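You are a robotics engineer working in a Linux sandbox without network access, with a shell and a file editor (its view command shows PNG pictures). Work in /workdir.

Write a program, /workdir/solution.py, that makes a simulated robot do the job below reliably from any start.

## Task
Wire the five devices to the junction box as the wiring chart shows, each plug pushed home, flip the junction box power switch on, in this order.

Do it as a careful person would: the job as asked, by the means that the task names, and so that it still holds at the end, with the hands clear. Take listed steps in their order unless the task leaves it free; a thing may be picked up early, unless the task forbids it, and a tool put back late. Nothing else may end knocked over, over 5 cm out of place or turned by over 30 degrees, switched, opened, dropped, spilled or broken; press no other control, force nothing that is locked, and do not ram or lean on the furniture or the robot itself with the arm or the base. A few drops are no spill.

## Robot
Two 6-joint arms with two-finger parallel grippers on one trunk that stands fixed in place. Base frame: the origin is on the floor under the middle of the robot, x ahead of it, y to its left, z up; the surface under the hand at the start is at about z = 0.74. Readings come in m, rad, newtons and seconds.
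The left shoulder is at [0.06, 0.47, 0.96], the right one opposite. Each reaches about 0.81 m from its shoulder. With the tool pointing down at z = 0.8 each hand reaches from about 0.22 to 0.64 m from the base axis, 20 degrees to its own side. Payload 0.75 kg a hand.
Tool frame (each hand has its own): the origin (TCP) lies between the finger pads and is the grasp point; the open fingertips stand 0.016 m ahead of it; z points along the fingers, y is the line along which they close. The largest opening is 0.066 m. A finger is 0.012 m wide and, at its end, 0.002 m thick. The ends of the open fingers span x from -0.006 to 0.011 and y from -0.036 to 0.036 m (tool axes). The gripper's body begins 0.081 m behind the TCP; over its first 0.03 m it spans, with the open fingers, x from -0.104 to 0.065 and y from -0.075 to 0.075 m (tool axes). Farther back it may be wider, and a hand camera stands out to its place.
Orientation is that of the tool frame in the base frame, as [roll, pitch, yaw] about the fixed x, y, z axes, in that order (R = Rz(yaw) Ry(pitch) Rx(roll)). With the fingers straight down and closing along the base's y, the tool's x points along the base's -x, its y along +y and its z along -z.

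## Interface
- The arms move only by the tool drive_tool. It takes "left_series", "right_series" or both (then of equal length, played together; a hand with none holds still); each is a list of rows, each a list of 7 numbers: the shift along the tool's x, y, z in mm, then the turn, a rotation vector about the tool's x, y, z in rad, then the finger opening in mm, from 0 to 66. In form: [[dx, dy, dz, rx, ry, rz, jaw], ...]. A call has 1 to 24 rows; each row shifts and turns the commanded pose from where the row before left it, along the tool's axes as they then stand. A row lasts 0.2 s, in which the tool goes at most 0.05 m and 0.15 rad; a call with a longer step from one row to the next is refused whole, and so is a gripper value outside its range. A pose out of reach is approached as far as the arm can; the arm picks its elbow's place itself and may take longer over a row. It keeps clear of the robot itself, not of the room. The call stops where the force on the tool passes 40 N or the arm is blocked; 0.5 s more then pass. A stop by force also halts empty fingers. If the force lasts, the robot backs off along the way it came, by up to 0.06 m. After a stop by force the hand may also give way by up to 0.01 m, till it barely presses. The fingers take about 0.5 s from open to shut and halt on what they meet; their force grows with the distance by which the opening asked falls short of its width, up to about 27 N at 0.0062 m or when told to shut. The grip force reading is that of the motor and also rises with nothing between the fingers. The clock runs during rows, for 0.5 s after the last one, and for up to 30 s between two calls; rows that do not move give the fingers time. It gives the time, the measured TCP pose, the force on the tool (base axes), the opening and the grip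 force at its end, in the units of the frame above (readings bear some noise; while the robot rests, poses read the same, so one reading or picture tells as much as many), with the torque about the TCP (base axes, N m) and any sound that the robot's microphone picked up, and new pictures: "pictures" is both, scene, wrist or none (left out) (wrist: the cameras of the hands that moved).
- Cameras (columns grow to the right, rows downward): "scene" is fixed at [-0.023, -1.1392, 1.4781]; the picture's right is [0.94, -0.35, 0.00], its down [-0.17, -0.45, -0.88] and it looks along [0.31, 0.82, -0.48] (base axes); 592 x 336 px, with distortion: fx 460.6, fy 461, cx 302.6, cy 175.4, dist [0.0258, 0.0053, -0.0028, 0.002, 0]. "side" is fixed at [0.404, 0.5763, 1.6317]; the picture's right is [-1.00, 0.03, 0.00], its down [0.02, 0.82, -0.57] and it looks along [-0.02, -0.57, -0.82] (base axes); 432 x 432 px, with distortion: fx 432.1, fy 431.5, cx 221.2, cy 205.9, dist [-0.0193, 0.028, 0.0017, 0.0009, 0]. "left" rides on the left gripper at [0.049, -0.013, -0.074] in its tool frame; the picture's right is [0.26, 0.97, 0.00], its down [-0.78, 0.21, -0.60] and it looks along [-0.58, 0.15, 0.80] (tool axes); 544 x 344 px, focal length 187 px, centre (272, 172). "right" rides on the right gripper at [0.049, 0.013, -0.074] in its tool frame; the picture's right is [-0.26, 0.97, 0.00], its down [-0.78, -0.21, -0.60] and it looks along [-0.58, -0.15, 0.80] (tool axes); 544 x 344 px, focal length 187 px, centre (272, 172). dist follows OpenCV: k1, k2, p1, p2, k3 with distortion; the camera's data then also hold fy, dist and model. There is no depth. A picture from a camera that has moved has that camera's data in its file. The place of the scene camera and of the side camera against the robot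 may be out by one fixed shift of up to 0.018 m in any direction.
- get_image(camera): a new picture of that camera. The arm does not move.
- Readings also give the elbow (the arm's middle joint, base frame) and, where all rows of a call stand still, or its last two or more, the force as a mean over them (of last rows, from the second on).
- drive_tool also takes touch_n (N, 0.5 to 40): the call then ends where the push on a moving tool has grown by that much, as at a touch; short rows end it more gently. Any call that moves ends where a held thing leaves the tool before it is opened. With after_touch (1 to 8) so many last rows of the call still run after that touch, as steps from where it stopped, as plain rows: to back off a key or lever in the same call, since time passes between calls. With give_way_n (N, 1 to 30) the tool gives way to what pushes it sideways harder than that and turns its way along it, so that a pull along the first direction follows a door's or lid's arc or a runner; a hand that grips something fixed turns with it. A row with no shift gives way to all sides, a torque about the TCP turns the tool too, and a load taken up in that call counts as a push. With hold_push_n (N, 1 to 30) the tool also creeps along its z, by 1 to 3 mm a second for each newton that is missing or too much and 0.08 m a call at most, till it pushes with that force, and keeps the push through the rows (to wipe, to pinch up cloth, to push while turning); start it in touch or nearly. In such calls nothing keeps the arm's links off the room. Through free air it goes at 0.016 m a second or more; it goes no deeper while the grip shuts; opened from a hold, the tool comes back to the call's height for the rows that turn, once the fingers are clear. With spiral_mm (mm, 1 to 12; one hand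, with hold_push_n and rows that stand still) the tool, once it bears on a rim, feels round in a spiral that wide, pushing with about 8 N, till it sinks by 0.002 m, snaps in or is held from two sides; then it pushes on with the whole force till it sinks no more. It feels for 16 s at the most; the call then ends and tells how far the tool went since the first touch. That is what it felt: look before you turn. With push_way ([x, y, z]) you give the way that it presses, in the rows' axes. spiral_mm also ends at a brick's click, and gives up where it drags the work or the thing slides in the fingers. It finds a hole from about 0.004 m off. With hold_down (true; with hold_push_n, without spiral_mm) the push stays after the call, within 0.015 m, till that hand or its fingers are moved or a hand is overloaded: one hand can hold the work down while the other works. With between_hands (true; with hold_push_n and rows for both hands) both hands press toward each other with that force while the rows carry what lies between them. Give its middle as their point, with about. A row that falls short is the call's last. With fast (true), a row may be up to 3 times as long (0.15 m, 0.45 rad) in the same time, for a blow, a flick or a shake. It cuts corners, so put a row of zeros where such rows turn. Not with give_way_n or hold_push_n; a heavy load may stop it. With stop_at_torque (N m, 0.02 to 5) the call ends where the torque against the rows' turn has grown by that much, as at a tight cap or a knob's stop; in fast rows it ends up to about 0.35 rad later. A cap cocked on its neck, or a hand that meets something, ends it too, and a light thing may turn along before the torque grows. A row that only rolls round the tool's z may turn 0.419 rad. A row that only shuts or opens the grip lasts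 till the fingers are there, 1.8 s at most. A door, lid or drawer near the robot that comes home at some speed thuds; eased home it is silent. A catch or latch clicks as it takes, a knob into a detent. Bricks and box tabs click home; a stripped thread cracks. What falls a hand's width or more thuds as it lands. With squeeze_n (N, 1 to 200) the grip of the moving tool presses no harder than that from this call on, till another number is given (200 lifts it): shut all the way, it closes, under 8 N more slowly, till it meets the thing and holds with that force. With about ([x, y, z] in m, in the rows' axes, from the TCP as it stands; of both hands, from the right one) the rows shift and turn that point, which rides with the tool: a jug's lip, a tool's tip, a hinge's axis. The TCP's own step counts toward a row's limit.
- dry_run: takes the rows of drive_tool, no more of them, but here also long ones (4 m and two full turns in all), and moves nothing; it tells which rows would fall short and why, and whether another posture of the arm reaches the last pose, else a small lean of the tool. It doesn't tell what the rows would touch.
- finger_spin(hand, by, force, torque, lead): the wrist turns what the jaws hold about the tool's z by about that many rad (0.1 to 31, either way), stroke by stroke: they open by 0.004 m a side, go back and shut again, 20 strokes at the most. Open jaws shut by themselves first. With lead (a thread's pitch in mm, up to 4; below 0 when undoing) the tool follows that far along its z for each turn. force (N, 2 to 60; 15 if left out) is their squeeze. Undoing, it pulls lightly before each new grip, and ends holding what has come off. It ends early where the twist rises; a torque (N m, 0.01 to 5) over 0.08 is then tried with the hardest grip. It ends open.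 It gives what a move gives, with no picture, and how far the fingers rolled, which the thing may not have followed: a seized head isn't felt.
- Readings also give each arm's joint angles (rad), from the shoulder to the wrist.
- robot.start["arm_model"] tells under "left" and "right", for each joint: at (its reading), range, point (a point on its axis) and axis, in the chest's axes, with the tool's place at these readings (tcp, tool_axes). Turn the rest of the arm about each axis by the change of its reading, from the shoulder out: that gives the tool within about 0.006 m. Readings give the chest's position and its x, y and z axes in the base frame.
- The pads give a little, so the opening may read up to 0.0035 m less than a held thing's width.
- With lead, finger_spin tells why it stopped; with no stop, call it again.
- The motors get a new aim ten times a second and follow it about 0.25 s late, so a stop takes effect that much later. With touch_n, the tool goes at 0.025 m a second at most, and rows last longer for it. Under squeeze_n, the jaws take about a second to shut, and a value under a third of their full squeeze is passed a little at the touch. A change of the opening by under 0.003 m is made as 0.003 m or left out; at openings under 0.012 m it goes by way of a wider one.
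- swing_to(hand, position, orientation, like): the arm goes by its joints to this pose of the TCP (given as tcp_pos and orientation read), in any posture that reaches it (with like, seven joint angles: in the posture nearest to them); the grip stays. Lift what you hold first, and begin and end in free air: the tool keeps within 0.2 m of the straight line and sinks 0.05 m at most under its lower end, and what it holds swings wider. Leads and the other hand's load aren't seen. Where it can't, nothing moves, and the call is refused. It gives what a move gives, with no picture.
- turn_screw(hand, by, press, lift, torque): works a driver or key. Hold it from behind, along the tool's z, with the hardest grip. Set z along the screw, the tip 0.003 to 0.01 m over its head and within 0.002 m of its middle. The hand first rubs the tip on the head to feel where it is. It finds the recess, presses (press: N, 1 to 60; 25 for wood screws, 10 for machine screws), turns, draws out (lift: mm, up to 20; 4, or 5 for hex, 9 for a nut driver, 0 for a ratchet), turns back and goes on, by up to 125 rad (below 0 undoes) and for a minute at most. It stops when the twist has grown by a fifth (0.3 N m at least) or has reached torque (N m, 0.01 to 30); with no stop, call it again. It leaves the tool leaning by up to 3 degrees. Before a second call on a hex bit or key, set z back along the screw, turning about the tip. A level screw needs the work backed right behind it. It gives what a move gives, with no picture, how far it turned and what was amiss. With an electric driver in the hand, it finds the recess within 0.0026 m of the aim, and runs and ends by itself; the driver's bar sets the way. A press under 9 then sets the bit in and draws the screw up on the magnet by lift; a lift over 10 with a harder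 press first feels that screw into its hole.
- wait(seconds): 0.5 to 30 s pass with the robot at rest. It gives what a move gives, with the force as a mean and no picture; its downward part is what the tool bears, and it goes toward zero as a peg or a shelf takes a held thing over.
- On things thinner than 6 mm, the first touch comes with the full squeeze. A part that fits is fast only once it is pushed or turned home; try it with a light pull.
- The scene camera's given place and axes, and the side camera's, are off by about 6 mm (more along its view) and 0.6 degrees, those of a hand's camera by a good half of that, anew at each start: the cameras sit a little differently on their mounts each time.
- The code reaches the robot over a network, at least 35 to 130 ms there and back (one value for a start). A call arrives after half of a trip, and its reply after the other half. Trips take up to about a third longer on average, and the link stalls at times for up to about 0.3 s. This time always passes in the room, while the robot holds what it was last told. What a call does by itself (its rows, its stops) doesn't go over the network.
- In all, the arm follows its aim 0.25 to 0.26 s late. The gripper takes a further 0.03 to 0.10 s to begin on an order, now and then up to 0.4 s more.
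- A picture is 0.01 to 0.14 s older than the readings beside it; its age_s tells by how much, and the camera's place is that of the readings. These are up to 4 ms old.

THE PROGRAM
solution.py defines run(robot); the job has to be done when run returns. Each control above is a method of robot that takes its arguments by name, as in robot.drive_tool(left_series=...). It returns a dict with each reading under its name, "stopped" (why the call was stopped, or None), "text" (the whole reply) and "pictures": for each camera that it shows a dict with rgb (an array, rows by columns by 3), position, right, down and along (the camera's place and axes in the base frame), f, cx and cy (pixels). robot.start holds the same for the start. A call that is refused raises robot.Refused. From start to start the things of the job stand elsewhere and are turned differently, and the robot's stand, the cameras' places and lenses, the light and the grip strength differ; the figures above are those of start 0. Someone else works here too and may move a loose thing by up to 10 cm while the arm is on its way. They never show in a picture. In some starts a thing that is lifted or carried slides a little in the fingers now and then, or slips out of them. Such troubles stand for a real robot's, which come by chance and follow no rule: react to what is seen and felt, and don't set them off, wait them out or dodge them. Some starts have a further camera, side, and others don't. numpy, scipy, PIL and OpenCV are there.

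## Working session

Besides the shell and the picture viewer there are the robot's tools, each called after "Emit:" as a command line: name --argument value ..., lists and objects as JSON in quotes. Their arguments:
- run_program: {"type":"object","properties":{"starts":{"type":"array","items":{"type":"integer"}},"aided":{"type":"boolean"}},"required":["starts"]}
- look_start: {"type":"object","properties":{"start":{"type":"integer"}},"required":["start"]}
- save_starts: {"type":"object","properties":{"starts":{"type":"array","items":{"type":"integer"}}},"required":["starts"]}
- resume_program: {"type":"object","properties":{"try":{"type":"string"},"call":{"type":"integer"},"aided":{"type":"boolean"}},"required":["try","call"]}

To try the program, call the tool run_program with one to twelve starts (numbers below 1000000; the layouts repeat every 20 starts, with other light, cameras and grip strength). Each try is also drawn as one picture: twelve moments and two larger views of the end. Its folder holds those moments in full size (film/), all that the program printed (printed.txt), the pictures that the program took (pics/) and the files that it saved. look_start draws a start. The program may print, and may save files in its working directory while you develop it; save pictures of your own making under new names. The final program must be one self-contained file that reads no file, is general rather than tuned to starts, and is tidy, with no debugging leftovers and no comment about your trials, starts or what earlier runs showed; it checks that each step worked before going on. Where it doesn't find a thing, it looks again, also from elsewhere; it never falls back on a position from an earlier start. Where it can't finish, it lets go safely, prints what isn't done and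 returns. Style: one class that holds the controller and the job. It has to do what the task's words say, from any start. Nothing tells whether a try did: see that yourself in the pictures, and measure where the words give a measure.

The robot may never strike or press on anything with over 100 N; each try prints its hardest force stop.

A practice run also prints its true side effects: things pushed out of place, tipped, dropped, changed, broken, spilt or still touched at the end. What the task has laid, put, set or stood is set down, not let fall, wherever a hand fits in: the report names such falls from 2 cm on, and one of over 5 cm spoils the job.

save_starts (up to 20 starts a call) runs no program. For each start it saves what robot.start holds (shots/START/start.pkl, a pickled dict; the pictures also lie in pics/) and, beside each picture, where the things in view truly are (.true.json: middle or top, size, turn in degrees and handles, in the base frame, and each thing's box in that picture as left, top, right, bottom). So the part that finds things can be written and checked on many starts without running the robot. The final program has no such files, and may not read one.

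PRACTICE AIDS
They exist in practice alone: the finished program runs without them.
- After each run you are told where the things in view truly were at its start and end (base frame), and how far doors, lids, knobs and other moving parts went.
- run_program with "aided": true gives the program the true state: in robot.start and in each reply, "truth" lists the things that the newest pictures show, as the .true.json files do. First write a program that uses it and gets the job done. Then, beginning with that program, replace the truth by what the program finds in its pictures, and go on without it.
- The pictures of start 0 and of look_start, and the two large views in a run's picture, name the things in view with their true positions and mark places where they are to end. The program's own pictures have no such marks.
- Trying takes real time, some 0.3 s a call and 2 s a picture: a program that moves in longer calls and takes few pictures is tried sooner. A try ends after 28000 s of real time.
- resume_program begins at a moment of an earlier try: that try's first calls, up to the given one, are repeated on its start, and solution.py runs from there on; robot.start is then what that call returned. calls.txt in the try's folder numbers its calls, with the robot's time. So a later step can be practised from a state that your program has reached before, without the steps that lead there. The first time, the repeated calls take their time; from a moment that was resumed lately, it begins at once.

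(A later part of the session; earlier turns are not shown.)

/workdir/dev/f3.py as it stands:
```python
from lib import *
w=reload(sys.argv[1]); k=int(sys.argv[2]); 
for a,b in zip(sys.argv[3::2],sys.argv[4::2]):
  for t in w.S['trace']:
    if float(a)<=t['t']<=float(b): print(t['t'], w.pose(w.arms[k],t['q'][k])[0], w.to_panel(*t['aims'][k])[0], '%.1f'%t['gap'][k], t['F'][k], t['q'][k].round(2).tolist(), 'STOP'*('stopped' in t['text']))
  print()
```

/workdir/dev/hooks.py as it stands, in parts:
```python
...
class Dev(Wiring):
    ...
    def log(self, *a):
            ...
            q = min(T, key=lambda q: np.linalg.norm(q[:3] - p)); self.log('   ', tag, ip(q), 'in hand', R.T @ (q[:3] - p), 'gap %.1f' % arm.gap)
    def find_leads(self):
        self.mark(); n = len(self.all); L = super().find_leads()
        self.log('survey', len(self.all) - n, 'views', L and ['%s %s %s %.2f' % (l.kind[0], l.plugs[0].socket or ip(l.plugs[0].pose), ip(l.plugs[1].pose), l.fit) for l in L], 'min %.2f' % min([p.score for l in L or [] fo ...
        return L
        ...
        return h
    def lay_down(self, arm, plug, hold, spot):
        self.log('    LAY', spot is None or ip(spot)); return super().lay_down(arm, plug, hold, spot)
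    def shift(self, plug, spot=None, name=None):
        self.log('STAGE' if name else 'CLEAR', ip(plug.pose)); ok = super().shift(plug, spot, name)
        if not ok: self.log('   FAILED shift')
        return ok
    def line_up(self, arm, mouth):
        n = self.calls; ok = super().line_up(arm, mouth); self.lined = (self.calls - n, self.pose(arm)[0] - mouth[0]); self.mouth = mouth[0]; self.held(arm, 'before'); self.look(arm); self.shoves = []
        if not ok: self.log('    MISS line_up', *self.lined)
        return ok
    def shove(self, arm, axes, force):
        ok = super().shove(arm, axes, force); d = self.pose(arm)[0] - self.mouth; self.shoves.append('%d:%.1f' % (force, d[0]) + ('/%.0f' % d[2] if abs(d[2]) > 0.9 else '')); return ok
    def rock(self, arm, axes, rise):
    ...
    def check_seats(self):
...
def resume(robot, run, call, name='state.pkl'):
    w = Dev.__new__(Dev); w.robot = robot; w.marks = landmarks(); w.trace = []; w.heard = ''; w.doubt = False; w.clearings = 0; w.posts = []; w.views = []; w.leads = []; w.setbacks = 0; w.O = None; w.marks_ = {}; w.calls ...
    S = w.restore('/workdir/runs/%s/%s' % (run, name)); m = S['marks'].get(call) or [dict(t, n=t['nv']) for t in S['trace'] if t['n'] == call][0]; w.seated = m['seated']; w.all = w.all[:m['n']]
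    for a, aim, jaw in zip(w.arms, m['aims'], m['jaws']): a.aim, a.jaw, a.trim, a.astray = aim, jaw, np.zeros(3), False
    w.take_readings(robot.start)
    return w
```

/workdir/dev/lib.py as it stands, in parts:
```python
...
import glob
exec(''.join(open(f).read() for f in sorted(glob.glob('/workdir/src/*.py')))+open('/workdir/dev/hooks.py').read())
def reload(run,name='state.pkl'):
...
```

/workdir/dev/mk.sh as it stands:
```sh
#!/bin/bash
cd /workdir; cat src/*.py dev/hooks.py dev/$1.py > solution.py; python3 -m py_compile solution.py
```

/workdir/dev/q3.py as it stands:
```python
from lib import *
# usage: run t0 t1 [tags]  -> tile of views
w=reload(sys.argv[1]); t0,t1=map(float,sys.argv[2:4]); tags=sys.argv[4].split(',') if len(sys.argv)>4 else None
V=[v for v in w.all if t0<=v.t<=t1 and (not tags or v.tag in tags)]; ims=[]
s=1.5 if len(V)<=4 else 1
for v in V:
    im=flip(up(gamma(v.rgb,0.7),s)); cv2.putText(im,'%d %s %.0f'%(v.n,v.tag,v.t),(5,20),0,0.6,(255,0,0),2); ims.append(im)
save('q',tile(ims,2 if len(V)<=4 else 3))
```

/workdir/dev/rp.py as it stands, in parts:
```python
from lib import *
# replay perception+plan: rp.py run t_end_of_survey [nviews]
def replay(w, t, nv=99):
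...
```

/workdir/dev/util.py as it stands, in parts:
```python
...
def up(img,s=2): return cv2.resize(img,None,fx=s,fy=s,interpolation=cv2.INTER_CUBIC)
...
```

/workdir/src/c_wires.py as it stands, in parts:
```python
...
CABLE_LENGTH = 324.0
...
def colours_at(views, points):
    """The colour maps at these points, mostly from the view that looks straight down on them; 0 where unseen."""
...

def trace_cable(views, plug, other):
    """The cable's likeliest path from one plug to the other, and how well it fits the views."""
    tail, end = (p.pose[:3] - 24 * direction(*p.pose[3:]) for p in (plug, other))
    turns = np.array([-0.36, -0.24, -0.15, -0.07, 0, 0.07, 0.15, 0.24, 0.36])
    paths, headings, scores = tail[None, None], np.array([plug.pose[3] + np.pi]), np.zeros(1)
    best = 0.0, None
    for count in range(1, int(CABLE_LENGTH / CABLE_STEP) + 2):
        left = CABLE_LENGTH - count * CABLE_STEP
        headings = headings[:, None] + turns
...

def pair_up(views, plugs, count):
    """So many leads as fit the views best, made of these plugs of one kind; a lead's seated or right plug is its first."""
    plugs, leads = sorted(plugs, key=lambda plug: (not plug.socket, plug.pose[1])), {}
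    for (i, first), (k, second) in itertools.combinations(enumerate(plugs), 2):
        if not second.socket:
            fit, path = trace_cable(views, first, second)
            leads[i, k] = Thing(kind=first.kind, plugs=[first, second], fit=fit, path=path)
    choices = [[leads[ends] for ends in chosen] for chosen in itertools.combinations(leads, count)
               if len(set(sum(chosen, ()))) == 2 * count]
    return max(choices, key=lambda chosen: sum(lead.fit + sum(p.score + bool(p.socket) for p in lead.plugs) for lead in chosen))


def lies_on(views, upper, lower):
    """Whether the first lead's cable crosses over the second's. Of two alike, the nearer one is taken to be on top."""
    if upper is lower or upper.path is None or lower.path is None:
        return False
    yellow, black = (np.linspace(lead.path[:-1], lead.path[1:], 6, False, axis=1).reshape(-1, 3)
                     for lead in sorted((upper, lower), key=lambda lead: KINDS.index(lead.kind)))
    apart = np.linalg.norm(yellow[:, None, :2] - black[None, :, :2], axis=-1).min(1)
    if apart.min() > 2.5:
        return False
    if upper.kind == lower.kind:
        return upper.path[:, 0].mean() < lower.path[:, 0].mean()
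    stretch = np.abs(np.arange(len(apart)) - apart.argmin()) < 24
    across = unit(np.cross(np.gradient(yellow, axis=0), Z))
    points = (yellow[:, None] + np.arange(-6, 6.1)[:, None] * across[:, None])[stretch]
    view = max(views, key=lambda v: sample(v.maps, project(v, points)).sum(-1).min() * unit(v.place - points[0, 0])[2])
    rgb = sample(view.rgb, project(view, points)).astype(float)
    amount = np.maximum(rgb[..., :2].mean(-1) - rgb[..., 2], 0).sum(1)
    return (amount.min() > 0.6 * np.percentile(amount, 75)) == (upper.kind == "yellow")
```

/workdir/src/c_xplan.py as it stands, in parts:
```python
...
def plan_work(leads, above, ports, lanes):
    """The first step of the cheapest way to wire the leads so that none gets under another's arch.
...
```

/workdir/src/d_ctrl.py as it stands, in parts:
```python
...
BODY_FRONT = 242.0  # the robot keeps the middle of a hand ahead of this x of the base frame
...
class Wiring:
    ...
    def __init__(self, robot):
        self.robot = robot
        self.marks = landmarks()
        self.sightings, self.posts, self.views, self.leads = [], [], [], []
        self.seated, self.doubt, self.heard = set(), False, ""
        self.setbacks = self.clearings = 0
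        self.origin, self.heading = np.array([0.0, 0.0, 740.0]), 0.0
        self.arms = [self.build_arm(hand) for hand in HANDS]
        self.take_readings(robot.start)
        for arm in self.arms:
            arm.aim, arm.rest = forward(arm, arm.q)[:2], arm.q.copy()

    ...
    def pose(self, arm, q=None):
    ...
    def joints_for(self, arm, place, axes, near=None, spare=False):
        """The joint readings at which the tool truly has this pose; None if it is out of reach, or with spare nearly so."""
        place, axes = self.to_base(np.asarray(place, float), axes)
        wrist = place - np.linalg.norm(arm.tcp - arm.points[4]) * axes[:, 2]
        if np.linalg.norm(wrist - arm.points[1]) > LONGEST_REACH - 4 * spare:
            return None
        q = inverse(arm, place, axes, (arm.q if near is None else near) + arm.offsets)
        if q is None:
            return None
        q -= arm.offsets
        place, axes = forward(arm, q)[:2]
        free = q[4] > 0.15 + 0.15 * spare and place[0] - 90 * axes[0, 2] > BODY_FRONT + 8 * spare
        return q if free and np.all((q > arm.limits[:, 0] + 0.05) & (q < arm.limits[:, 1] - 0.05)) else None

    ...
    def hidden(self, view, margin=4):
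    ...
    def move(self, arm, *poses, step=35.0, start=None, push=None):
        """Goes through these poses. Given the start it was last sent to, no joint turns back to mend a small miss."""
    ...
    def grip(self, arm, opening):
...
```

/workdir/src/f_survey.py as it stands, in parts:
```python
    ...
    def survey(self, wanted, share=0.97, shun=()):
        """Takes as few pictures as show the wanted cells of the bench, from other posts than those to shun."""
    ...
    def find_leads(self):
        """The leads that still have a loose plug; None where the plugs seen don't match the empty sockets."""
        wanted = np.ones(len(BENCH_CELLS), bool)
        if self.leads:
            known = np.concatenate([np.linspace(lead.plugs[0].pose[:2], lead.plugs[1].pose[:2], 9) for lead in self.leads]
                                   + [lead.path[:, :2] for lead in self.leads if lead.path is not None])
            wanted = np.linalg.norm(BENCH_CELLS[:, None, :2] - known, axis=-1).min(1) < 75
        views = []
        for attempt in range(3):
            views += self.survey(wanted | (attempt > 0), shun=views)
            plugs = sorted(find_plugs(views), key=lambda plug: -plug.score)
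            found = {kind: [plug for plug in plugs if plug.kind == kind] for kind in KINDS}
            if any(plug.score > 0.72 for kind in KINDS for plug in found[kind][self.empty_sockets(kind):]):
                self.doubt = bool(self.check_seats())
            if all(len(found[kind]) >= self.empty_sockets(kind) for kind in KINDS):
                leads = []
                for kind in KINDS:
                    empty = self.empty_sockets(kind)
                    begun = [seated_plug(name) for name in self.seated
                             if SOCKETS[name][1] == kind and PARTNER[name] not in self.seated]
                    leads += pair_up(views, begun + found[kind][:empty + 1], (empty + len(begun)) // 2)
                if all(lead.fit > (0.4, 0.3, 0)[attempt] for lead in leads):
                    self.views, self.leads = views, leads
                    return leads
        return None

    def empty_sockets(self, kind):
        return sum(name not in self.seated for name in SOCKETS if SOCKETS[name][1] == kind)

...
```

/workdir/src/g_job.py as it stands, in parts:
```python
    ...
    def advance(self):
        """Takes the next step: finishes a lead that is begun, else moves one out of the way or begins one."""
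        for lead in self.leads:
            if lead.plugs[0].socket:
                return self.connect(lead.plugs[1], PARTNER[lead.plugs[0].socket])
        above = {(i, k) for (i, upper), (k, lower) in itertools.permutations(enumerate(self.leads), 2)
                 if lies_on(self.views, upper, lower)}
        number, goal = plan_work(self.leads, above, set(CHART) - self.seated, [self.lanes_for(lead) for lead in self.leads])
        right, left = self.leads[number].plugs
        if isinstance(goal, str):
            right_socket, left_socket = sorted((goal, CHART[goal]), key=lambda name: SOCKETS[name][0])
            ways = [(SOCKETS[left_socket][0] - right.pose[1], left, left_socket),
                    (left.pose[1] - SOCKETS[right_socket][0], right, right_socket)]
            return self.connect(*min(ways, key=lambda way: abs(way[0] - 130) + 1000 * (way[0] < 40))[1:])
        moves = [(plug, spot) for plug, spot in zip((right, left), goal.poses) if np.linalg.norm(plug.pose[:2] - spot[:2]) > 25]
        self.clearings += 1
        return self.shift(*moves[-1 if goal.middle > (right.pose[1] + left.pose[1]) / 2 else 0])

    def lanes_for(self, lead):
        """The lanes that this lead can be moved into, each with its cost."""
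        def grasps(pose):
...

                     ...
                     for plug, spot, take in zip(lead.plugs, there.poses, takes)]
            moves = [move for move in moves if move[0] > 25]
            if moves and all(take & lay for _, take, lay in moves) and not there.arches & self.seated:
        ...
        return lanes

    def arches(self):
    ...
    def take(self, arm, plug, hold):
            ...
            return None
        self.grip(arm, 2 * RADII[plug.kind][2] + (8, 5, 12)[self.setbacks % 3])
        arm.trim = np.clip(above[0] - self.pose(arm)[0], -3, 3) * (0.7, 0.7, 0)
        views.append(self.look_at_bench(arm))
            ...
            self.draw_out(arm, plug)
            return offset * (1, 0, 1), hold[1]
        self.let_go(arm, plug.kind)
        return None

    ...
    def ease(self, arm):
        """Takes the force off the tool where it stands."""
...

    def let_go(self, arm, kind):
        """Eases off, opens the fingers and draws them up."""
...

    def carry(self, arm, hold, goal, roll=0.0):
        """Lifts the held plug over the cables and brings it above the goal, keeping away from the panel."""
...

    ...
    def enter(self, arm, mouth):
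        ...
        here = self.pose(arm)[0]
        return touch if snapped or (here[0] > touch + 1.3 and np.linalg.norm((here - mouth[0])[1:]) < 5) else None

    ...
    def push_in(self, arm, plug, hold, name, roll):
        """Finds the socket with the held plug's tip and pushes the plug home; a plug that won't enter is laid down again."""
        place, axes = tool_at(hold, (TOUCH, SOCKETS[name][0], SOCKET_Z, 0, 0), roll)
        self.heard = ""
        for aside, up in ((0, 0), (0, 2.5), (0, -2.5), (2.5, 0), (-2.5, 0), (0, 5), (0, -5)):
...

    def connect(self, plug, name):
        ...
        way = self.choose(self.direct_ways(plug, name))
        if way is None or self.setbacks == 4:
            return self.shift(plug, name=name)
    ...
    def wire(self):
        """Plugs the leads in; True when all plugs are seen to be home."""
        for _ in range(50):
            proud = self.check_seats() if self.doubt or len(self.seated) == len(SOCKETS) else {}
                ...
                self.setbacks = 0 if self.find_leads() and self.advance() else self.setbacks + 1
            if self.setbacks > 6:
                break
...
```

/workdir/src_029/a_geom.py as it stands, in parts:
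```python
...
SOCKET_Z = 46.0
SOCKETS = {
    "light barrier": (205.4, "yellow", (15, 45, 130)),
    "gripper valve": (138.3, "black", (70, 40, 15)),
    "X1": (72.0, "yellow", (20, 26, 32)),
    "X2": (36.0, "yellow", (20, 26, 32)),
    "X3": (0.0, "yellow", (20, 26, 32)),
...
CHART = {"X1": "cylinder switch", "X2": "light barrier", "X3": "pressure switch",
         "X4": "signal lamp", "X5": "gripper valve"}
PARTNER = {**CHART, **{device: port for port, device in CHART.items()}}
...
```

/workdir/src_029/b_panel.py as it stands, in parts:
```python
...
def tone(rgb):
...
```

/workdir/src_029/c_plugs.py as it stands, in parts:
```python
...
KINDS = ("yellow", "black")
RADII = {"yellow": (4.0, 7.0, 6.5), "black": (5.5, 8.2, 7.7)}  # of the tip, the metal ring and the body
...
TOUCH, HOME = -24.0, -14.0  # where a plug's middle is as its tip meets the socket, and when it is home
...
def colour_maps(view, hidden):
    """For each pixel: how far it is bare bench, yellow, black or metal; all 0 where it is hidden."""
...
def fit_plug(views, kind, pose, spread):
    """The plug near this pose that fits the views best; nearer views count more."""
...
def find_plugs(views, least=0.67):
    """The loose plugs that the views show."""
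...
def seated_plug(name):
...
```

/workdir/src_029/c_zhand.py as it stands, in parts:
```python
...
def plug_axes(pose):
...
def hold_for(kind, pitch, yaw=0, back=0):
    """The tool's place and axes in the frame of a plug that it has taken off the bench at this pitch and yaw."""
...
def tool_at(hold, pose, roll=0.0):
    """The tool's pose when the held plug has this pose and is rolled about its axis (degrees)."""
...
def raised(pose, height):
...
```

```bash
cd /workdir/dev; awk '$1>=93 && $1<=150' ../runs/031_start29/log.txt | grep -E "take|!!" | cut -c1-150| tr -s ' '; python3 f3.py 031_start29 1 104 115 138 150; python3 q3.py 031_start29 95 158 take,survey
```

```text
 107 #79 take right 30 [-6.3 -0. 10.6] tcp [-203.7 -246.6 18.8] gap 14.8 F [-6.6 -3.3 12.9]
 107 #80 taken (-202,-239,12 h78 r0) in hand [-3.3 -0.1 9.8] gap 14.8
 141 #102 take right 0 [-0.2 -0. 8. ] tcp [-202.8 -241.6 16.2] gap 15.1 F [-2.5 -3.7 11.4]
 141 #103 taken (-203,-239,8 h70 r0) in hand [-2.4 1.1 8.2] gap 15.1
105.8 [-201.3 -248.1   18.7] [-199.2 -246.3   15.8] 23.5 [-6.7 -9.7 16.2] [0.59, 0.33, 2.59, 2.03, 0.37, -2.73] 
107.1 [-203.7 -246.6   18.8] [-199.2 -246.3   15.8] 14.8 [-6.6 -3.3 12.9] [0.6, 0.33, 2.59, 2.02, 0.38, -2.72] 
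107.9 [-203.3 -246.4   18.6] [-202.3 -246.3   19.3] 14.8 [0.9 0.7 1.4] [0.6, 0.34, 2.59, 2.02, 0.38, -2.72] 
109.1 [-202.5 -246.1   18.9] [-202.3 -246.3   19.3] 22.9 [-0.3  0.9 -0.9] [0.6, 0.34, 2.59, 2.04, 0.38, -2.73] 
110.4 [-202.2 -249.5   76.5] [-195.2 -247.    81.2] 22.9 [-0.8  0.8 -1.1] [0.59, 0.07, 2.6, 1.38, 0.34, -2.02] 
113.9 [-130.4 -239.9  229.2] [-124.6 -234.6  233.5] 66.1 [-2.  -1.1  0. ] [0.56, 0.28, 1.57, 0.23, 1.65, 0.3] 

139.6 [-204.8 -241.    16.2] [-202.  -233.5   14.8] 22.9 [-2.4 -5.3 14.3] [0.84, 0.36, 2.28, -0.0, 0.49, -0.36] 
140.8 [-202.8 -241.6   16.2] [-202.  -233.5   14.8] 15.1 [-2.5 -3.7 11.4] [0.84, 0.36, 2.28, -0.01, 0.48, -0.35] 
146.2 [ -95.5 -376.6   77.5] [ -95.2 -385.3   83. ] 15.4 [-2.1  0.3 -0.1] [0.29, 0.22, 2.19, -0.01, 0.72, 0.2] 
147.4 [ -98.2 -389.9   77.6] [ -95.2 -385.3   83. ] 15.4 [ 2.5 -0.6 -1.8] [0.25, 0.21, 2.21, -0.0, 0.71, 0.27] 
149.0 [-100.6 -390.3   26.7] [ -97.8 -387.    27.7] 15.4 [-0.2 -0.7  0.9] [0.25, 0.35, 2.24, -0.0, 0.54, 0.28] 
```

View /workdir/v/q.png

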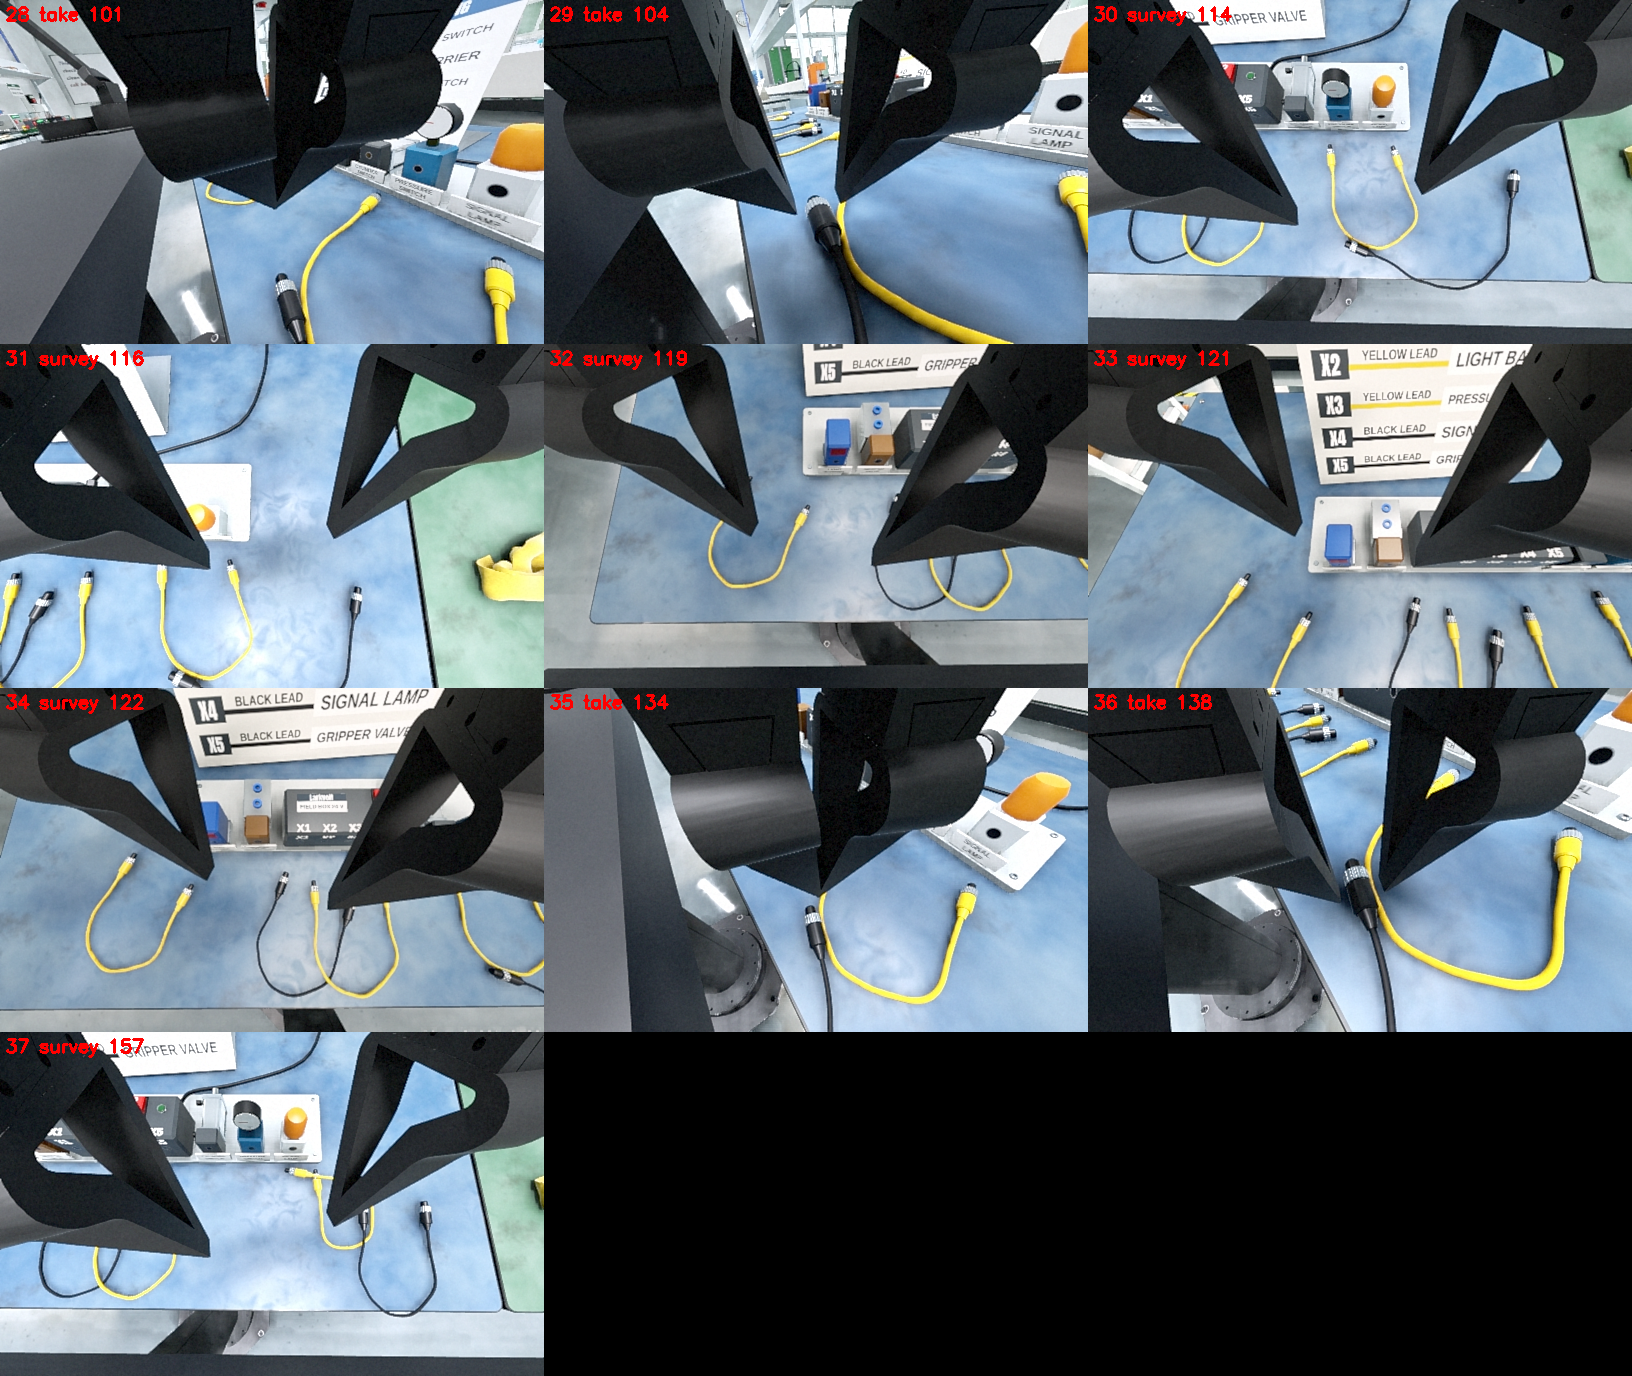

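```bash
cd /workdir/dev; cat > st.py <<'E'
from lib import *
import re
R=[r.split('/')[-2] for r in sorted(glob.glob('/workdir/runs/%s/state.pkl'%sys.argv[1]))]
rows=[];lat=[];prog=[];miss=[]
for r in R:
    w=reload(r); T=w.S['trace']; L=open(f'/workdir/runs/{r}/log.txt').read().split('\n')
    for a,b in zip(T,T[1:]):
        for k in (0,1):
            if a['jaws'][k]>0 and b['jaws'][k]==0 and a['jaws'][k]<30 and w.pose(w.arms[k],a['q'][k])[0][2]<30: rows.append((abs(a['q'][k][3]),a['q'][k][4],np.linalg.norm(a['F'][k])))
    for i,l in enumerate(L):
        m=re.search(r'taken \((-?\d+),(-?\d+),(-?\d+) h(-?\d+) r(-?\d+)',l)
        if m:
            p=[re.search(r'\((-?\d+),(-?\d+),(-?\d+) h(-?\d+)',x) for x in L[max(0,i-4):i] if re.search('CONNECT|CLEAR',x)]
            if p:
                p=p[-1]; h=np.radians(int(p[4])); d=np.array([int(m[1])-int(p[1]),int(m[2])-int(p[2])]); 
                if int(m[3])<10.5: lat.append(abs(d@[-np.sin(h),np.cos(h)]))
                if abs(int(m[5]))>4: print(r,l[:70])
        m=re.search(r'push n\d+ t(\S+) .*13:(-?[\d.]+)',l)
        if m: prog.append(float(m[2])-float(m[1]))
rows=np.array(rows)
for lo,hi in ((0,.25),(.25,.3),(.3,.4),(.4,.6),(.6,2)):
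    print(lo,hi,*['| q3 %.1f-%.1f n%d med %.0f max %.0f'%(a,b,s.sum(),np.median(rows[s,2]),rows[s,2].max()) for a,b in((0,.5),(.5,1),(1,4)) for s in [(rows[:,1]>=lo)&(rows[:,1]<hi)&(rows[:,0]>=a)&(rows[:,0]<b)] if s.any()])
print('lateral',np.percentile(lat,[50,90,99,100]),'progress',np.sort(prog)[:14],len(prog))
E
python3 st.py '0[23][19]_*'; awk '$1>=845 && $1<=899' ../runs/031_start31/log.txt | grep -E "before|taken" | cut -c1-100
```

```text
031_start25   643 #381     taken (-73,-111,12 h2 r16) in hand [-2.1  0.7 11.3] gap
031_start25   772 #476     taken (-28,-280,11 h-42 r-11) in hand [-2.  -1.5 11.6] 
031_start29  1027 #767     taken (-24,-283,9 h-108 r-11) in hand [-3.7 -0.5 17.4] 
031_start32   185 #133     taken (-106,-29,8 h-21 r-7) in hand [-1.2 -0.8 10.8] ga
0 0.25 | q3 0.0-0.5 n4 med 16 max 28 | q3 0.5-1.0 n3 med 16 max 19 | q3 1.0-4.0 n2 med 26 max 34
0.25 0.3 | q3 0.0-0.5 n3 med 1 max 2 | q3 0.5-1.0 n1 med 13 max 13 | q3 1.0-4.0 n1 med 24 max 24
0.3 0.4 | q3 0.0-0.5 n11 med 18 max 25 | q3 0.5-1.0 n6 med 16 max 21 | q3 1.0-4.0 n8 med 23 max 38
0.4 0.6 | q3 0.0-0.5 n43 med 12 max 22 | q3 0.5-1.0 n26 med 13 max 23 | q3 1.0-4.0 n3 med 22 max 30
0.6 2 | q3 0.0-0.5 n69 med 9 max 15 | q3 0.5-1.0 n12 med 9 max 21 | q3 1.0-4.0 n1 med 16 max 16
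lateral [ 1.7  4.   6.5 11.3] progress [1.6 2.  2.2 2.2 2.4 2.5 2.5 2.5 2.7 2.8 2.8 2.8 2.9 3. ] 102
  852 #660     before (-28,35,48 h-1 r-1) in hand [-0.4 -1.  11.3] gap 12.1
  866 #675     before (-28,36,50 h0 r-1) in hand [ 0.5 -0.9 11.1] gap 12.1
  874 #684     before (-27,34,45 h0 r-1) in hand [-0.5 -1.5 11.1] gap 12.1
  882 #693     before (-28,37,47 h0 r0) in hand [ 0.7 -1.1 11.2] gap 12.1
```

```bash
cd /workdir; f(){ awk -v a=$2 -v b=$3 '$1>=a && $1<=b' runs/$1/log.txt | grep -v survey | cut -c1-${4:-200} | sed 's/ r0)/)/g; s/,[78] h/ h/g'| tr -s ' '; echo; }; f 031_start32 45 80 120; f 031_start32 290 400 120;  f 031_start32 560 623 120; f 031_start35 410 450 120; f 031_start37 205 250 120
```

```text
 52 #47 CLEAR (-123,217 h6)
 66 #54 take left 10 [-2.9 0. 9.4] tcp [-125.5 218.4 17.6] gap 15.0 F [-5.1 3.9 10. ]
 66 #55 taken (-121,219 h5) in hand [-2.8 0.1 10.3] gap 15.0
 66 #55 LAY (-100,490 h0)
 79 #62 !! travel thud

 297 #225 CONNECT cylinder switch (-159,72 h3)
 297 #225 STAGE (-159,72 h3)
 312 #232 take left 20 [-6.5 -0. 11.1] tcp [-166.6 69.4 18.1] gap 12.0 F [-1.4 3.8 5.8]
 312 #233 taken (-159,70 h2) in hand [-3.4 0.2 13. ] gap 12.0
 312 #233 LAY (-155,5 h0)
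 332 #250 CONNECT X1 (-159,175 h22)
 347 #258 take left 20 [-5.8 -0. 11.5] tcp [-164.5 172.3 18.5] gap 12.0 F [-4.9 5.1 10.8]
 347 #259 taken (-158,175 h21) in hand [-2.6 0. 13.2] gap 12.0
 356 #265 before (-28,72,46 h-1) in hand [-2.3 -0.5 12.5] gap 12.0
 364 #274 push n4 t1.6 4:2.8 8:3.9 13:4.9 18:8.3 16:9.4 SNAP
 379 #289 CONNECT cylinder switch (-139,-20 h-35)
 379 #289 STAGE (-139,-20 h-35)
 395 #297 take left 20 [-5.6 0. 10.6] tcp [-144.2 -15.8 17.6] gap 12.3 F [-0.8 2.9 2.8]
 395 #298 taken (-138,-20 h-34) in hand [-3.4 -0.2 12.5] gap 12.3
 395 #298 LAY (-155,-70 h0)

 565 #437 CONNECT X5 (-131,211 h-51)
 578 #444 take left 34 [-5. -0. 13.] tcp [-135.7 213.2 21.2] gap 15.0 F [-2.2 -0.7 6.4]
 578 #445 taken (-131,207 h-52 r-1) in hand [ 1.2 -0. 15.3] gap 15.0
 578 #445 LAY (-140,155 h0)
 583 #448 FAILED X5
 588 #452 CONNECT X5 (-130,209 h-48)
 599 #459 take left 15 [-5.4 0. 10.1] tcp [-132.7 213.6 18.3] gap 15.0 F [-5. 4.7 11.8]
 599 #460 taken (-128,208,9 h-48 r-2) in hand [-4.6 -0.2 10.8] gap 15.0
 609 #466 before (-28,-73,44 h0 r5) in hand [-3.3 -0.6 13.6] gap 15.0
 622 #479 push n4 t0.7 4:1.6/-1 8:2.6/-1 13:3.2 18:3.9/-1 22:4.2 26:5.6/-1 r-4 26:12.2/3 16:12.9/2 SNAP

 419 #298 take left 20 [-6.3 -0. 9.8] tcp [-149.3 -23.8 16.8] gap 12.0 F [-2.3 3. 3.8]
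 419 #299 taken (-143,-19 h41) in hand [-4. -0.6 11.9] gap 12.0
 426 #303 before (-25,71,44 h0) in hand [-4.7 -0.9 13.7] gap 12.0
 431 #308 MISS 2 [-3.8 -0.2 -0.6] 4:-2.2/-3 8:-2.0/-6 13:-2.1/-6 [-2.1 -2.9 -5.8]
 435 #313 before (-26,71,47 h0) in hand [-3.9 -0.8 13.1] gap 12.0
 444 #322 push n4 t-0.1 4:1.3 8:2.2 13:3.5 18:5.8 22:7.7 16:7.7 SNAP

 205 #150 CLEAR (-99,-392 h7)
 219 #157 take right 30 [-7.5 -0. 12.5] tcp [-105.6 -393.3 19.5] gap 12.2 F [-6.8 -3.8 13.9]
 219 #158 taken (-97,-391 h9) in hand [-1.3 1. 15.2] gap 12.2
 219 #158 LAY (-100,-430 h0)
 221 #159 !! carry stopped in row 6 (right hand): the held thing left the tool; the commanded pose is now the measur
 224 #162 FAILED shift
 237 #175 CLEAR (-154,-334 h-35)
```

```bash
cd /workdir/dev; cat > st2.py <<'E'
from lib import *
import re
D=[]
for f in sorted(glob.glob('/workdir/runs/%s/log.txt'%sys.argv[1])):
    name=tk=None
    for l in open(f):
        m=re.search(r'CONNECT ([a-zA-Z0-9 ]+) \(',l)
        if m: name=m[1]; tk=None
        m=re.search(r'take (\w+) (\d+) +\[ *(\S+) +(\S+) +(\S+?) *\] tcp.*F \[ *(\S+) +(\S+) +(\S+?) *\]',l)
        if m: tk=m
        m=re.search(r'before \((-?\d+),(-?\d+),(-?\d+) h(-?\d+) r(-?\d+)',l)
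        if m and tk:
            nom=hold_for(SOCKETS[name][1],int(tk[2]))[0]
            D.append((float(tk[5])-nom[2]+0.5,float(tk[3])-nom[0],float(tk[8]),int(m[3])-46,int(m[2])-SOCKETS[name][0],int(m[1])+28,int(m[5]),tk[1]=='left')); tk=None
D=np.array(D); D=D[np.abs(D[:,6])<6]; print(len(D)); np.set_printoptions(precision=2)
print('mean',D.mean(0)); print('std',D.std(0))
print('z on dz,F',np.linalg.lstsq(np.c_[D[:,0],D[:,2],np.ones(len(D))],D[:,3],rcond=None)[0], np.corrcoef(D[:,0],D[:,3])[0,1])
print('x on dx',np.polyfit(D[:,1],D[:,5],1))
for lo,hi in((-9,-1),(-1,-.3),(-.3,.4),(.4,1.2),(1.2,9)):
    s=(D[:,0]>=lo)&(D[:,0]<hi); print(lo,hi,s.sum(),'z %.2f +- %.2f'%(D[s,3].mean(),D[s,3].std()))
for k in(0,1): s=D[:,7]==k; print(k,'y %.2f +- %.2f'%(D[s,4].mean(),D[s,4].std()),'z %.2f +- %.2f'%(D[s,3].mean(),D[s,3].std()))
E
python3 st2.py '0[23][189]_*'
```

```text
157
mean [ 0.65  0.73  6.77 -0.38 -0.21  0.74 -0.2   0.52]
std [0.85 1.48 3.83 1.06 2.62 1.55 1.21 0.5 ]
z on dz,F [ 0.42 -0.01 -0.59] 0.3340391186814047
x on dx [0.32 0.51]
-9 -1 3 z -4.00 +- 2.83
-1 -0.3 12 z -0.92 +- 0.95
-0.3 0.4 42 z -0.57 +- 0.73
0.4 1.2 67 z -0.21 +- 0.76
1.2 9 33 z 0.06 +- 0.89
0 y 0.56 +- 3.42 z -0.45 +- 1.25
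1 y -0.91 +- 1.19 z -0.30 +- 0.84
```

```bash
cd /workdir/dev; sed -i "s/tk\[1\]=='left'))/tk[1]=='left',SOCKETS[name][0]))/" st2.py; cat >> st2.py <<'E'
for k in(0,1):
    for y in np.unique(D[:,8]):
        s=(D[:,7]==k)&(D[:,8]==y)&(np.abs(D[:,4])<4)
        if s.sum()>2: print(k,y,s.sum(),'y %.2f +- %.2f'%(D[s,4].mean(),D[s,4].std()),'z %.2f +- %.2f'%(D[s,3].mean(),D[s,3].std()))
E
python3 st2.py '0[23][189]_*' | tail -16
```

```text
0 y 0.56 +- 3.42 z -0.45 +- 1.25
1 y -0.91 +- 1.19 z -0.30 +- 0.84
0 -270.5 17 y 0.32 +- 0.62 z -0.24 +- 1.00
0 -205.4 12 y 0.48 +- 0.49 z -0.25 +- 0.60
0 -138.3 15 y 0.30 +- 0.63 z -1.07 +- 1.91
0 -72.0 6 y -0.17 +- 0.90 z 0.00 +- 0.82
0 -36.0 11 y -0.27 +- 0.62 z 0.00 +- 0.85
0 0.0 11 y 0.09 +- 1.00 z -1.18 +- 0.83
1 -138.3 5 y -0.90 +- 0.75 z -0.40 +- 1.02
1 -72.0 12 y -0.83 +- 0.55 z -0.08 +- 0.86
1 -36.0 5 y -0.80 +- 0.75 z 0.20 +- 0.40
1 0.0 3 y -1.00 +- 0.00 z -0.67 +- 1.89
1 36.0 11 y -0.73 +- 0.45 z -0.27 +- 0.86
1 72.0 16 y -1.00 +- 0.71 z -0.50 +- 0.79
1 138.3 17 y -0.59 +- 0.75 z -0.29 +- 0.67
1 205.4 12 y -0.73 +- 0.47 z -0.33 +- 0.47
```

```bash
cd /workdir; cat > dev/sub.py <<'E'
def sub(f,a,b):
    f=[x for x in __import__('glob').glob('/workdir/src/*.py')+['/workdir/dev/hooks.py'] if f in x][0]
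    s=open(f).read(); assert s.count(a)==1,(f,a,s.count(a)); open(f,'w').write(s.replace(a,b))
def between(f,a,b,new):
    f=[x for x in __import__('glob').glob('/workdir/src/*.py')+['/workdir/dev/hooks.py'] if f in x][0]
    s=open(f).read(); i=s.index(a); k=s.index(b,i); open(f,'w').write(s[:i]+new+s[k:])
E
cd dev; python3 - <<'E'
from sub import *
sub('d_ctrl','''        free = q[4] > 0.15 + 0.15 * spare and place[0] - 90 * axes[0, 2] > BODY_FRONT + 8 * spare
        return q if free and np.all(''','''        steady = q[4] > 0.28 and abs(q[3]) < 1.0 if spare else q[4] > 0.15  # a nearly straight wrist swings about
        clear = place[0] - 90 * axes[0, 2] > BODY_FRONT + 8 * spare
        return q if steady and clear and np.all(''')
sub('d_ctrl','''        self.setbacks = self.clearings = 0
''','''        self.setbacks = self.clearings = 0
        self.laid = np.full(2, np.inf)
''')
sub('hooks',"w.clearings = 0;","w.clearings = 0; w.laid = np.full(2, np.inf);")
between('g_job','''        above = {(i, k) for (i, upper)''','''        right, left = self.leads[number].plugs''','''        last = {i for i, lead in enumerate(self.leads) for plug in lead.plugs if np.linalg.norm(plug.pose[:2] - self.laid) < 35}
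        above = {(k, i) if last == {k} else (i, k) for (i, upper), (k, lower) in itertools.permutations(enumerate(self.leads), 2)
                 if lies_on(self.views, upper, lower)}
        ports = {port for port in CHART if not {port, CHART[port]} & self.seated}
        number, goal = plan_work(self.leads, above, ports, [self.lanes_for(lead) for lead in self.leads])
''')
sub('g_job','spot[:2]) > 25]','spot[:2]) > 35]')
sub('g_job','move[0] > 25]','move[0] > 35]')
sub('g_job','''        self.grip(arm, 2 * RADII[plug.kind][2] + (8, 5, 12)[self.setbacks % 3])
''','''        self.grip(arm, 2 * RADII[plug.kind][2] + (4 if crowded(views, plug) else (8, 5, 12)[self.setbacks % 3]))
''')
sub('g_job','''            return offset * (1, 0, 1), hold[1]
''','''            return np.array([offset[0], 0, max(offset[2], hold[0][2] - 0.8)]), hold[1]
''')
sub('c_wires','''def trace_cable(''','''def crowded(views, plug):
    """Whether something lies so close beside the plug that fingers opened wide would take it along."""
    beside = np.array([[(s, side * (RADII[plug.kind][2] + u), 0) for s in range(-14, 7, 4) for u in (2, 3.5, 5)] for side in (-1, 1)])
    points = (plug.pose[:3] + beside @ plug_axes(plug.pose).T) * (1, 1, 0) + 2.5 * Z
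    return colours_at(views, points)[..., 0].mean(1).min() < 0.7


def trace_cable(''')
between('g_job','    def let_go(','    def carry(','''    def let_go(self, arm, kind, room=7):
        """Eases off, opens the fingers by so much and draws them up."""
        self.ease(arm)
        self.grip(arm, max(arm.gap, 2 * RADII[kind][2]) + room)
        place, axes = self.pose(arm)
        self.move(arm, (place + 50 * Z - 8 * axes[:, 2], axes), step=15)

''')
between('g_job','    def lay_down(','    def line_up(','''    def lay_down(self, arm, plug, hold, spot):
        """Lays the held plug on this spot, or failing that back where it lay; True if it got to the spot."""
        there = next((goal for goal in (spot, plug.pose) if goal is not None and arm.gap > 3 and self.carry(arm, hold, goal)), None)
        if there is not None:
            self.move(arm, raised(tool_at(hold, there), 12), step=12)
            self.move(arm, tool_at(hold, there), step=5)
            self.laid = there[:2]
        done = spot is not None and there is spot and arm.gap > 3
        self.let_go(arm, plug.kind, 28 if done else 7)  # the cable may twist the plug round between the fingers
        return done

''')
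sub('g_job','here[0] > touch + 1.3','here[0] > touch + 1.8')
sub('g_job','(TOUCH, SOCKETS[name][0], SOCKET_Z, 0, 0), roll)\n        self.heard','(TOUCH, SOCKETS[name][0] + 0.5 * arm.side, SOCKET_Z + 0.2, 0, 0), roll)\n        self.heard')
sub('g_job','self.setbacks > 6','self.setbacks > 10')
sub('g_job','self.setbacks == 4','self.setbacks % 5 == 4')
sub('g_job','for _ in range(50):','for _ in range(70):')
between('f_survey','    def find_leads(','        wanted = np.ones','''    def find_leads(self):
        """The leads that still have a loose plug. While one is missing, the bench is looked over again from elsewhere."""
''')
between('f_survey','        views = []\n        for attempt','    def empty_sockets','''        views = []
        for least in (0.67, 0.64, 0.6):
            views += self.survey(wanted | bool(views), shun=views)
            plugs = sorted(find_plugs(views, least), key=lambda plug: -plug.score)
            found = {kind: [plug for plug in plugs if plug.kind == kind] for kind in KINDS}
            if any(plug.score > 0.72 for kind in KINDS for plug in found[kind][self.empty_sockets(kind):]):
                self.doubt = bool(self.check_seats())
            self.views, self.leads = views, []
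            for kind in KINDS:
                empty = self.empty_sockets(kind)
                begun = [seated_plug(name) for name in self.seated if SOCKETS[name][1] == kind and PARTNER[name] not in self.seated]
                self.leads += pair_up(views, begun + found[kind][:empty + 1], (empty + len(begun)) // 2)
            if len(self.leads) + len(self.arches()) == len(CHART):
                break
        return self.leads

''')
between('c_wires','def pair_up','def lies_on','''def pair_up(views, plugs, count):
    """Up to so many leads as fit the views best, made of these plugs of one kind; a lead's seated or right plug is its first."""
    plugs, leads = sorted(plugs, key=lambda plug: (not plug.socket, plug.pose[1])), {}
    for (i, first), (k, second) in itertools.combinations(enumerate(plugs), 2):
        fit, path = (0, None) if second.socket else trace_cable(views, first, second)
        if fit > 0.1:
            leads[i, k] = Thing(kind=first.kind, plugs=[first, second], fit=fit, path=path)
    choices = [[leads[ends] for ends in chosen] for size in range(count + 1) for chosen in itertools.combinations(leads, size)
               if len(set(sum(chosen, ()))) == 2 * size]
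    return max(choices, key=lambda chosen: sum(lead.fit + sum(p.score + bool(p.socket) for p in lead.plugs) for lead in chosen))


''')
E
cat > cr.py <<'E'
from lib import *
import re
for r in sys.argv[1:]:
    w=reload(r); L=open(f'/workdir/runs/{r}/log.txt').read().split('\n'); out=[]
    for l in L:
        m=re.search(r'^ *(\d+) .*(CONNECT|CLEAR).*\((-?\d+),(-?\d+),(-?\d+) h(-?\d+)',l)
        if not m: continue
        v=next((v for v in w.all if v.t>int(m[1]) and v.tag=='take'),None)
        if v is None: continue
        v.tone=tone(v.rgb); v.maps=colour_maps(v,w.hidden(v)); v.soft=cv2.GaussianBlur(v.maps,(0,0),0.6)
        pose=np.array([*map(float,m.groups()[2:5]),np.radians(int(m[6])),0]); p=max((fit_plug([v],k,pose,(2,2,2,.06,.05)) for k in KINDS),key=lambda p:p.score)
        beside = np.array([[(s, side * (RADII[p.kind][2] + u), 0) for s in range(-14, 7, 4) for u in (2, 3.5, 5)] for side in (-1, 1)])
        points = (p.pose[:3] + beside @ plug_axes(p.pose).T) * (1, 1, 0) + 2.5 * Z
        out.append('%s:%.2f'%(m[1],colours_at([v], points)[..., 0].mean(1).min()))
    print(r,*out)
E
python3 cr.py 031_start25 031_start29 031_start35; grep -n "path is\|\.path" ../src/*.py | cut -c1-170
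```

```text
031_start25 100:0.85 210:0.99 316:0.99 408:0.69 504:0.90 568:1.00 628:0.31 749:0.37 828:0.99
031_start29 52:0.78 93:0.16 122:0.20 180:0.83 219:0.84 255:0.98 303:0.94 357:0.84 415:0.86 525:0.99 831:0.74 856:0.76 889:0.52 918:0.84 956:0.83 1012:0.70 1054:0.00 1136:0.89 1175:0.88 1217:0.99 1251:0.90 1289:0.98 1327:0.99
031_start35 51:0.84 88:0.70 127:0.80 169:0.31 212:0.90 246:0.92 285:0.98 323:0.96 360:0.82 406:0.93 459:0.25 502:0.59 550:0.92 593:0.95 643:0.82 678:0.89 708:0.86 752:0.67 793:0.85 834:0.80 869:0.87 900:0.88
../src/c_wires.py:71:    if upper is lower or upper.path is None or lower.path is None:
../src/c_wires.py:73:    yellow, black = (np.linspace(lead.path[:-1], lead.path[1:], 6, False, axis=1).reshape(-1, 3)
../src/c_wires.py:79:        return upper.path[:, 0].mean() < lower.path[:, 0].mean()
../src/c_xplan.py:62:    now = [placing([plug.pose for plug in lead.plugs], np.empty((0, 3)) if lead.path is None else lead.path) for lead in leads]
../src/d_ctrl.py:225:        joints = self.path(arm, poses, step, start)
../src/f_survey.py:20:            if self.path(arm, way + [(place, axes)], 35.0):
../src/f_survey.py:76:                                   + [lead.path[:, :2] for lead in self.leads if lead.path is not None])
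../src/g_job.py:200:        joints = self.path(arm, [(here + stray + 2.5 * X, line[1])], 50.0, (here, line[1]))
../src/g_job.py:310:        if lead.path is None:
../src/g_job.py:313:            cable = lead.path if lead.plugs[0] is plug else lead.path[::-1]
```

```bash
cd /workdir/dev; python3 - <<'E'
from sub import *
sub('c_wires','''        fit, path = (0, None) if second.socket else trace_cable(views, first, second)
        if fit > 0.1:
''','''        if not second.socket and np.linalg.norm(first.pose[:2] - second.pose[:2]) < CABLE_LENGTH + 48:
            fit, path = trace_cable(views, first, second)
''')
sub('c_wires','sum(p.score + bool(p.socket) for p in lead.plugs)','sum(plug.score for plug in lead.plugs)')
sub('c_wires','.min() < 0.7','.min() < 0.6')
sub('f_survey','if len(self.leads) + len(self.arches()) == len(CHART):','if sum(lead.fit > 0.1 for lead in self.leads) + len(self.arches()) == len(CHART):')
E
cd ..; dev/mk.sh e15; sed -n '/def find_leads/,/def empty_sockets/p' src/f_survey.py; sed -n '/def advance/,/def lanes_for/p' src/g_job.py
```

```text
    def find_leads(self):
        """The leads that still have a loose plug. While one is missing, the bench is looked over again from elsewhere."""
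        wanted = np.ones(len(BENCH_CELLS), bool)
        if self.leads:
            known = np.concatenate([np.linspace(lead.plugs[0].pose[:2], lead.plugs[1].pose[:2], 9) for lead in self.leads]
                                   + [lead.path[:, :2] for lead in self.leads if lead.path is not None])
            wanted = np.linalg.norm(BENCH_CELLS[:, None, :2] - known, axis=-1).min(1) < 75
        views = []
        for least in (0.67, 0.64, 0.6):
            views += self.survey(wanted | bool(views), shun=views)
            plugs = sorted(find_plugs(views, least), key=lambda plug: -plug.score)
            found = {kind: [plug for plug in plugs if plug.kind == kind] for kind in KINDS}
            if any(plug.score > 0.72 for kind in KINDS for plug in found[kind][self.empty_sockets(kind):]):
                self.doubt = bool(self.check_seats())
            self.views, self.leads = views, []
            for kind in KINDS:
                empty = self.empty_sockets(kind)
                begun = [seated_plug(name) for name in self.seated if SOCKETS[name][1] == kind and PARTNER[name] not in self.seated]
                self.leads += pair_up(views, begun + found[kind][:empty + 1], (empty + len(begun)) // 2)
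            if sum(lead.fit > 0.1 for lead in self.leads) + len(self.arches()) == len(CHART):
                break
        return self.leads

    def empty_sockets(self, kind):
    def advance(self):
        """Takes the next step: finishes a lead that is begun, else moves one out of the way or begins one."""
        for lead in self.leads:
            if lead.plugs[0].socket:
                return self.connect(lead.plugs[1], PARTNER[lead.plugs[0].socket])
        last = {i for i, lead in enumerate(self.leads) for plug in lead.plugs if np.linalg.norm(plug.pose[:2] - self.laid) < 35}
        above = {(k, i) if last == {k} else (i, k) for (i, upper), (k, lower) in itertools.permutations(enumerate(self.leads), 2)
                 if lies_on(self.views, upper, lower)}
        ports = {port for port in CHART if not {port, CHART[port]} & self.seated}
        number, goal = plan_work(self.leads, above, ports, [self.lanes_for(lead) for lead in self.leads])
        right, left = self.leads[number].plugs
        if isinstance(goal, str):
            right_socket, left_socket = sorted((goal, CHART[goal]), key=lambda name: SOCKETS[name][0])
            ways = [(SOCKETS[left_socket][0] - right.pose[1], left, left_socket),
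                    (left.pose[1] - SOCKETS[right_socket][0], right, right_socket)]
            return self.connect(*min(ways, key=lambda way: abs(way[0] - 130) + 1000 * (way[0] < 40))[1:])
        moves = [(plug, spot) for plug, spot in zip((right, left), goal.poses) if np.linalg.norm(plug.pose[:2] - spot[:2]) > 35]
        self.clearings += 1
        return self.shift(*moves[-1 if goal.middle > (right.pose[1] + left.pose[1]) / 2 else 0])

    def lanes_for(self, lead):
```

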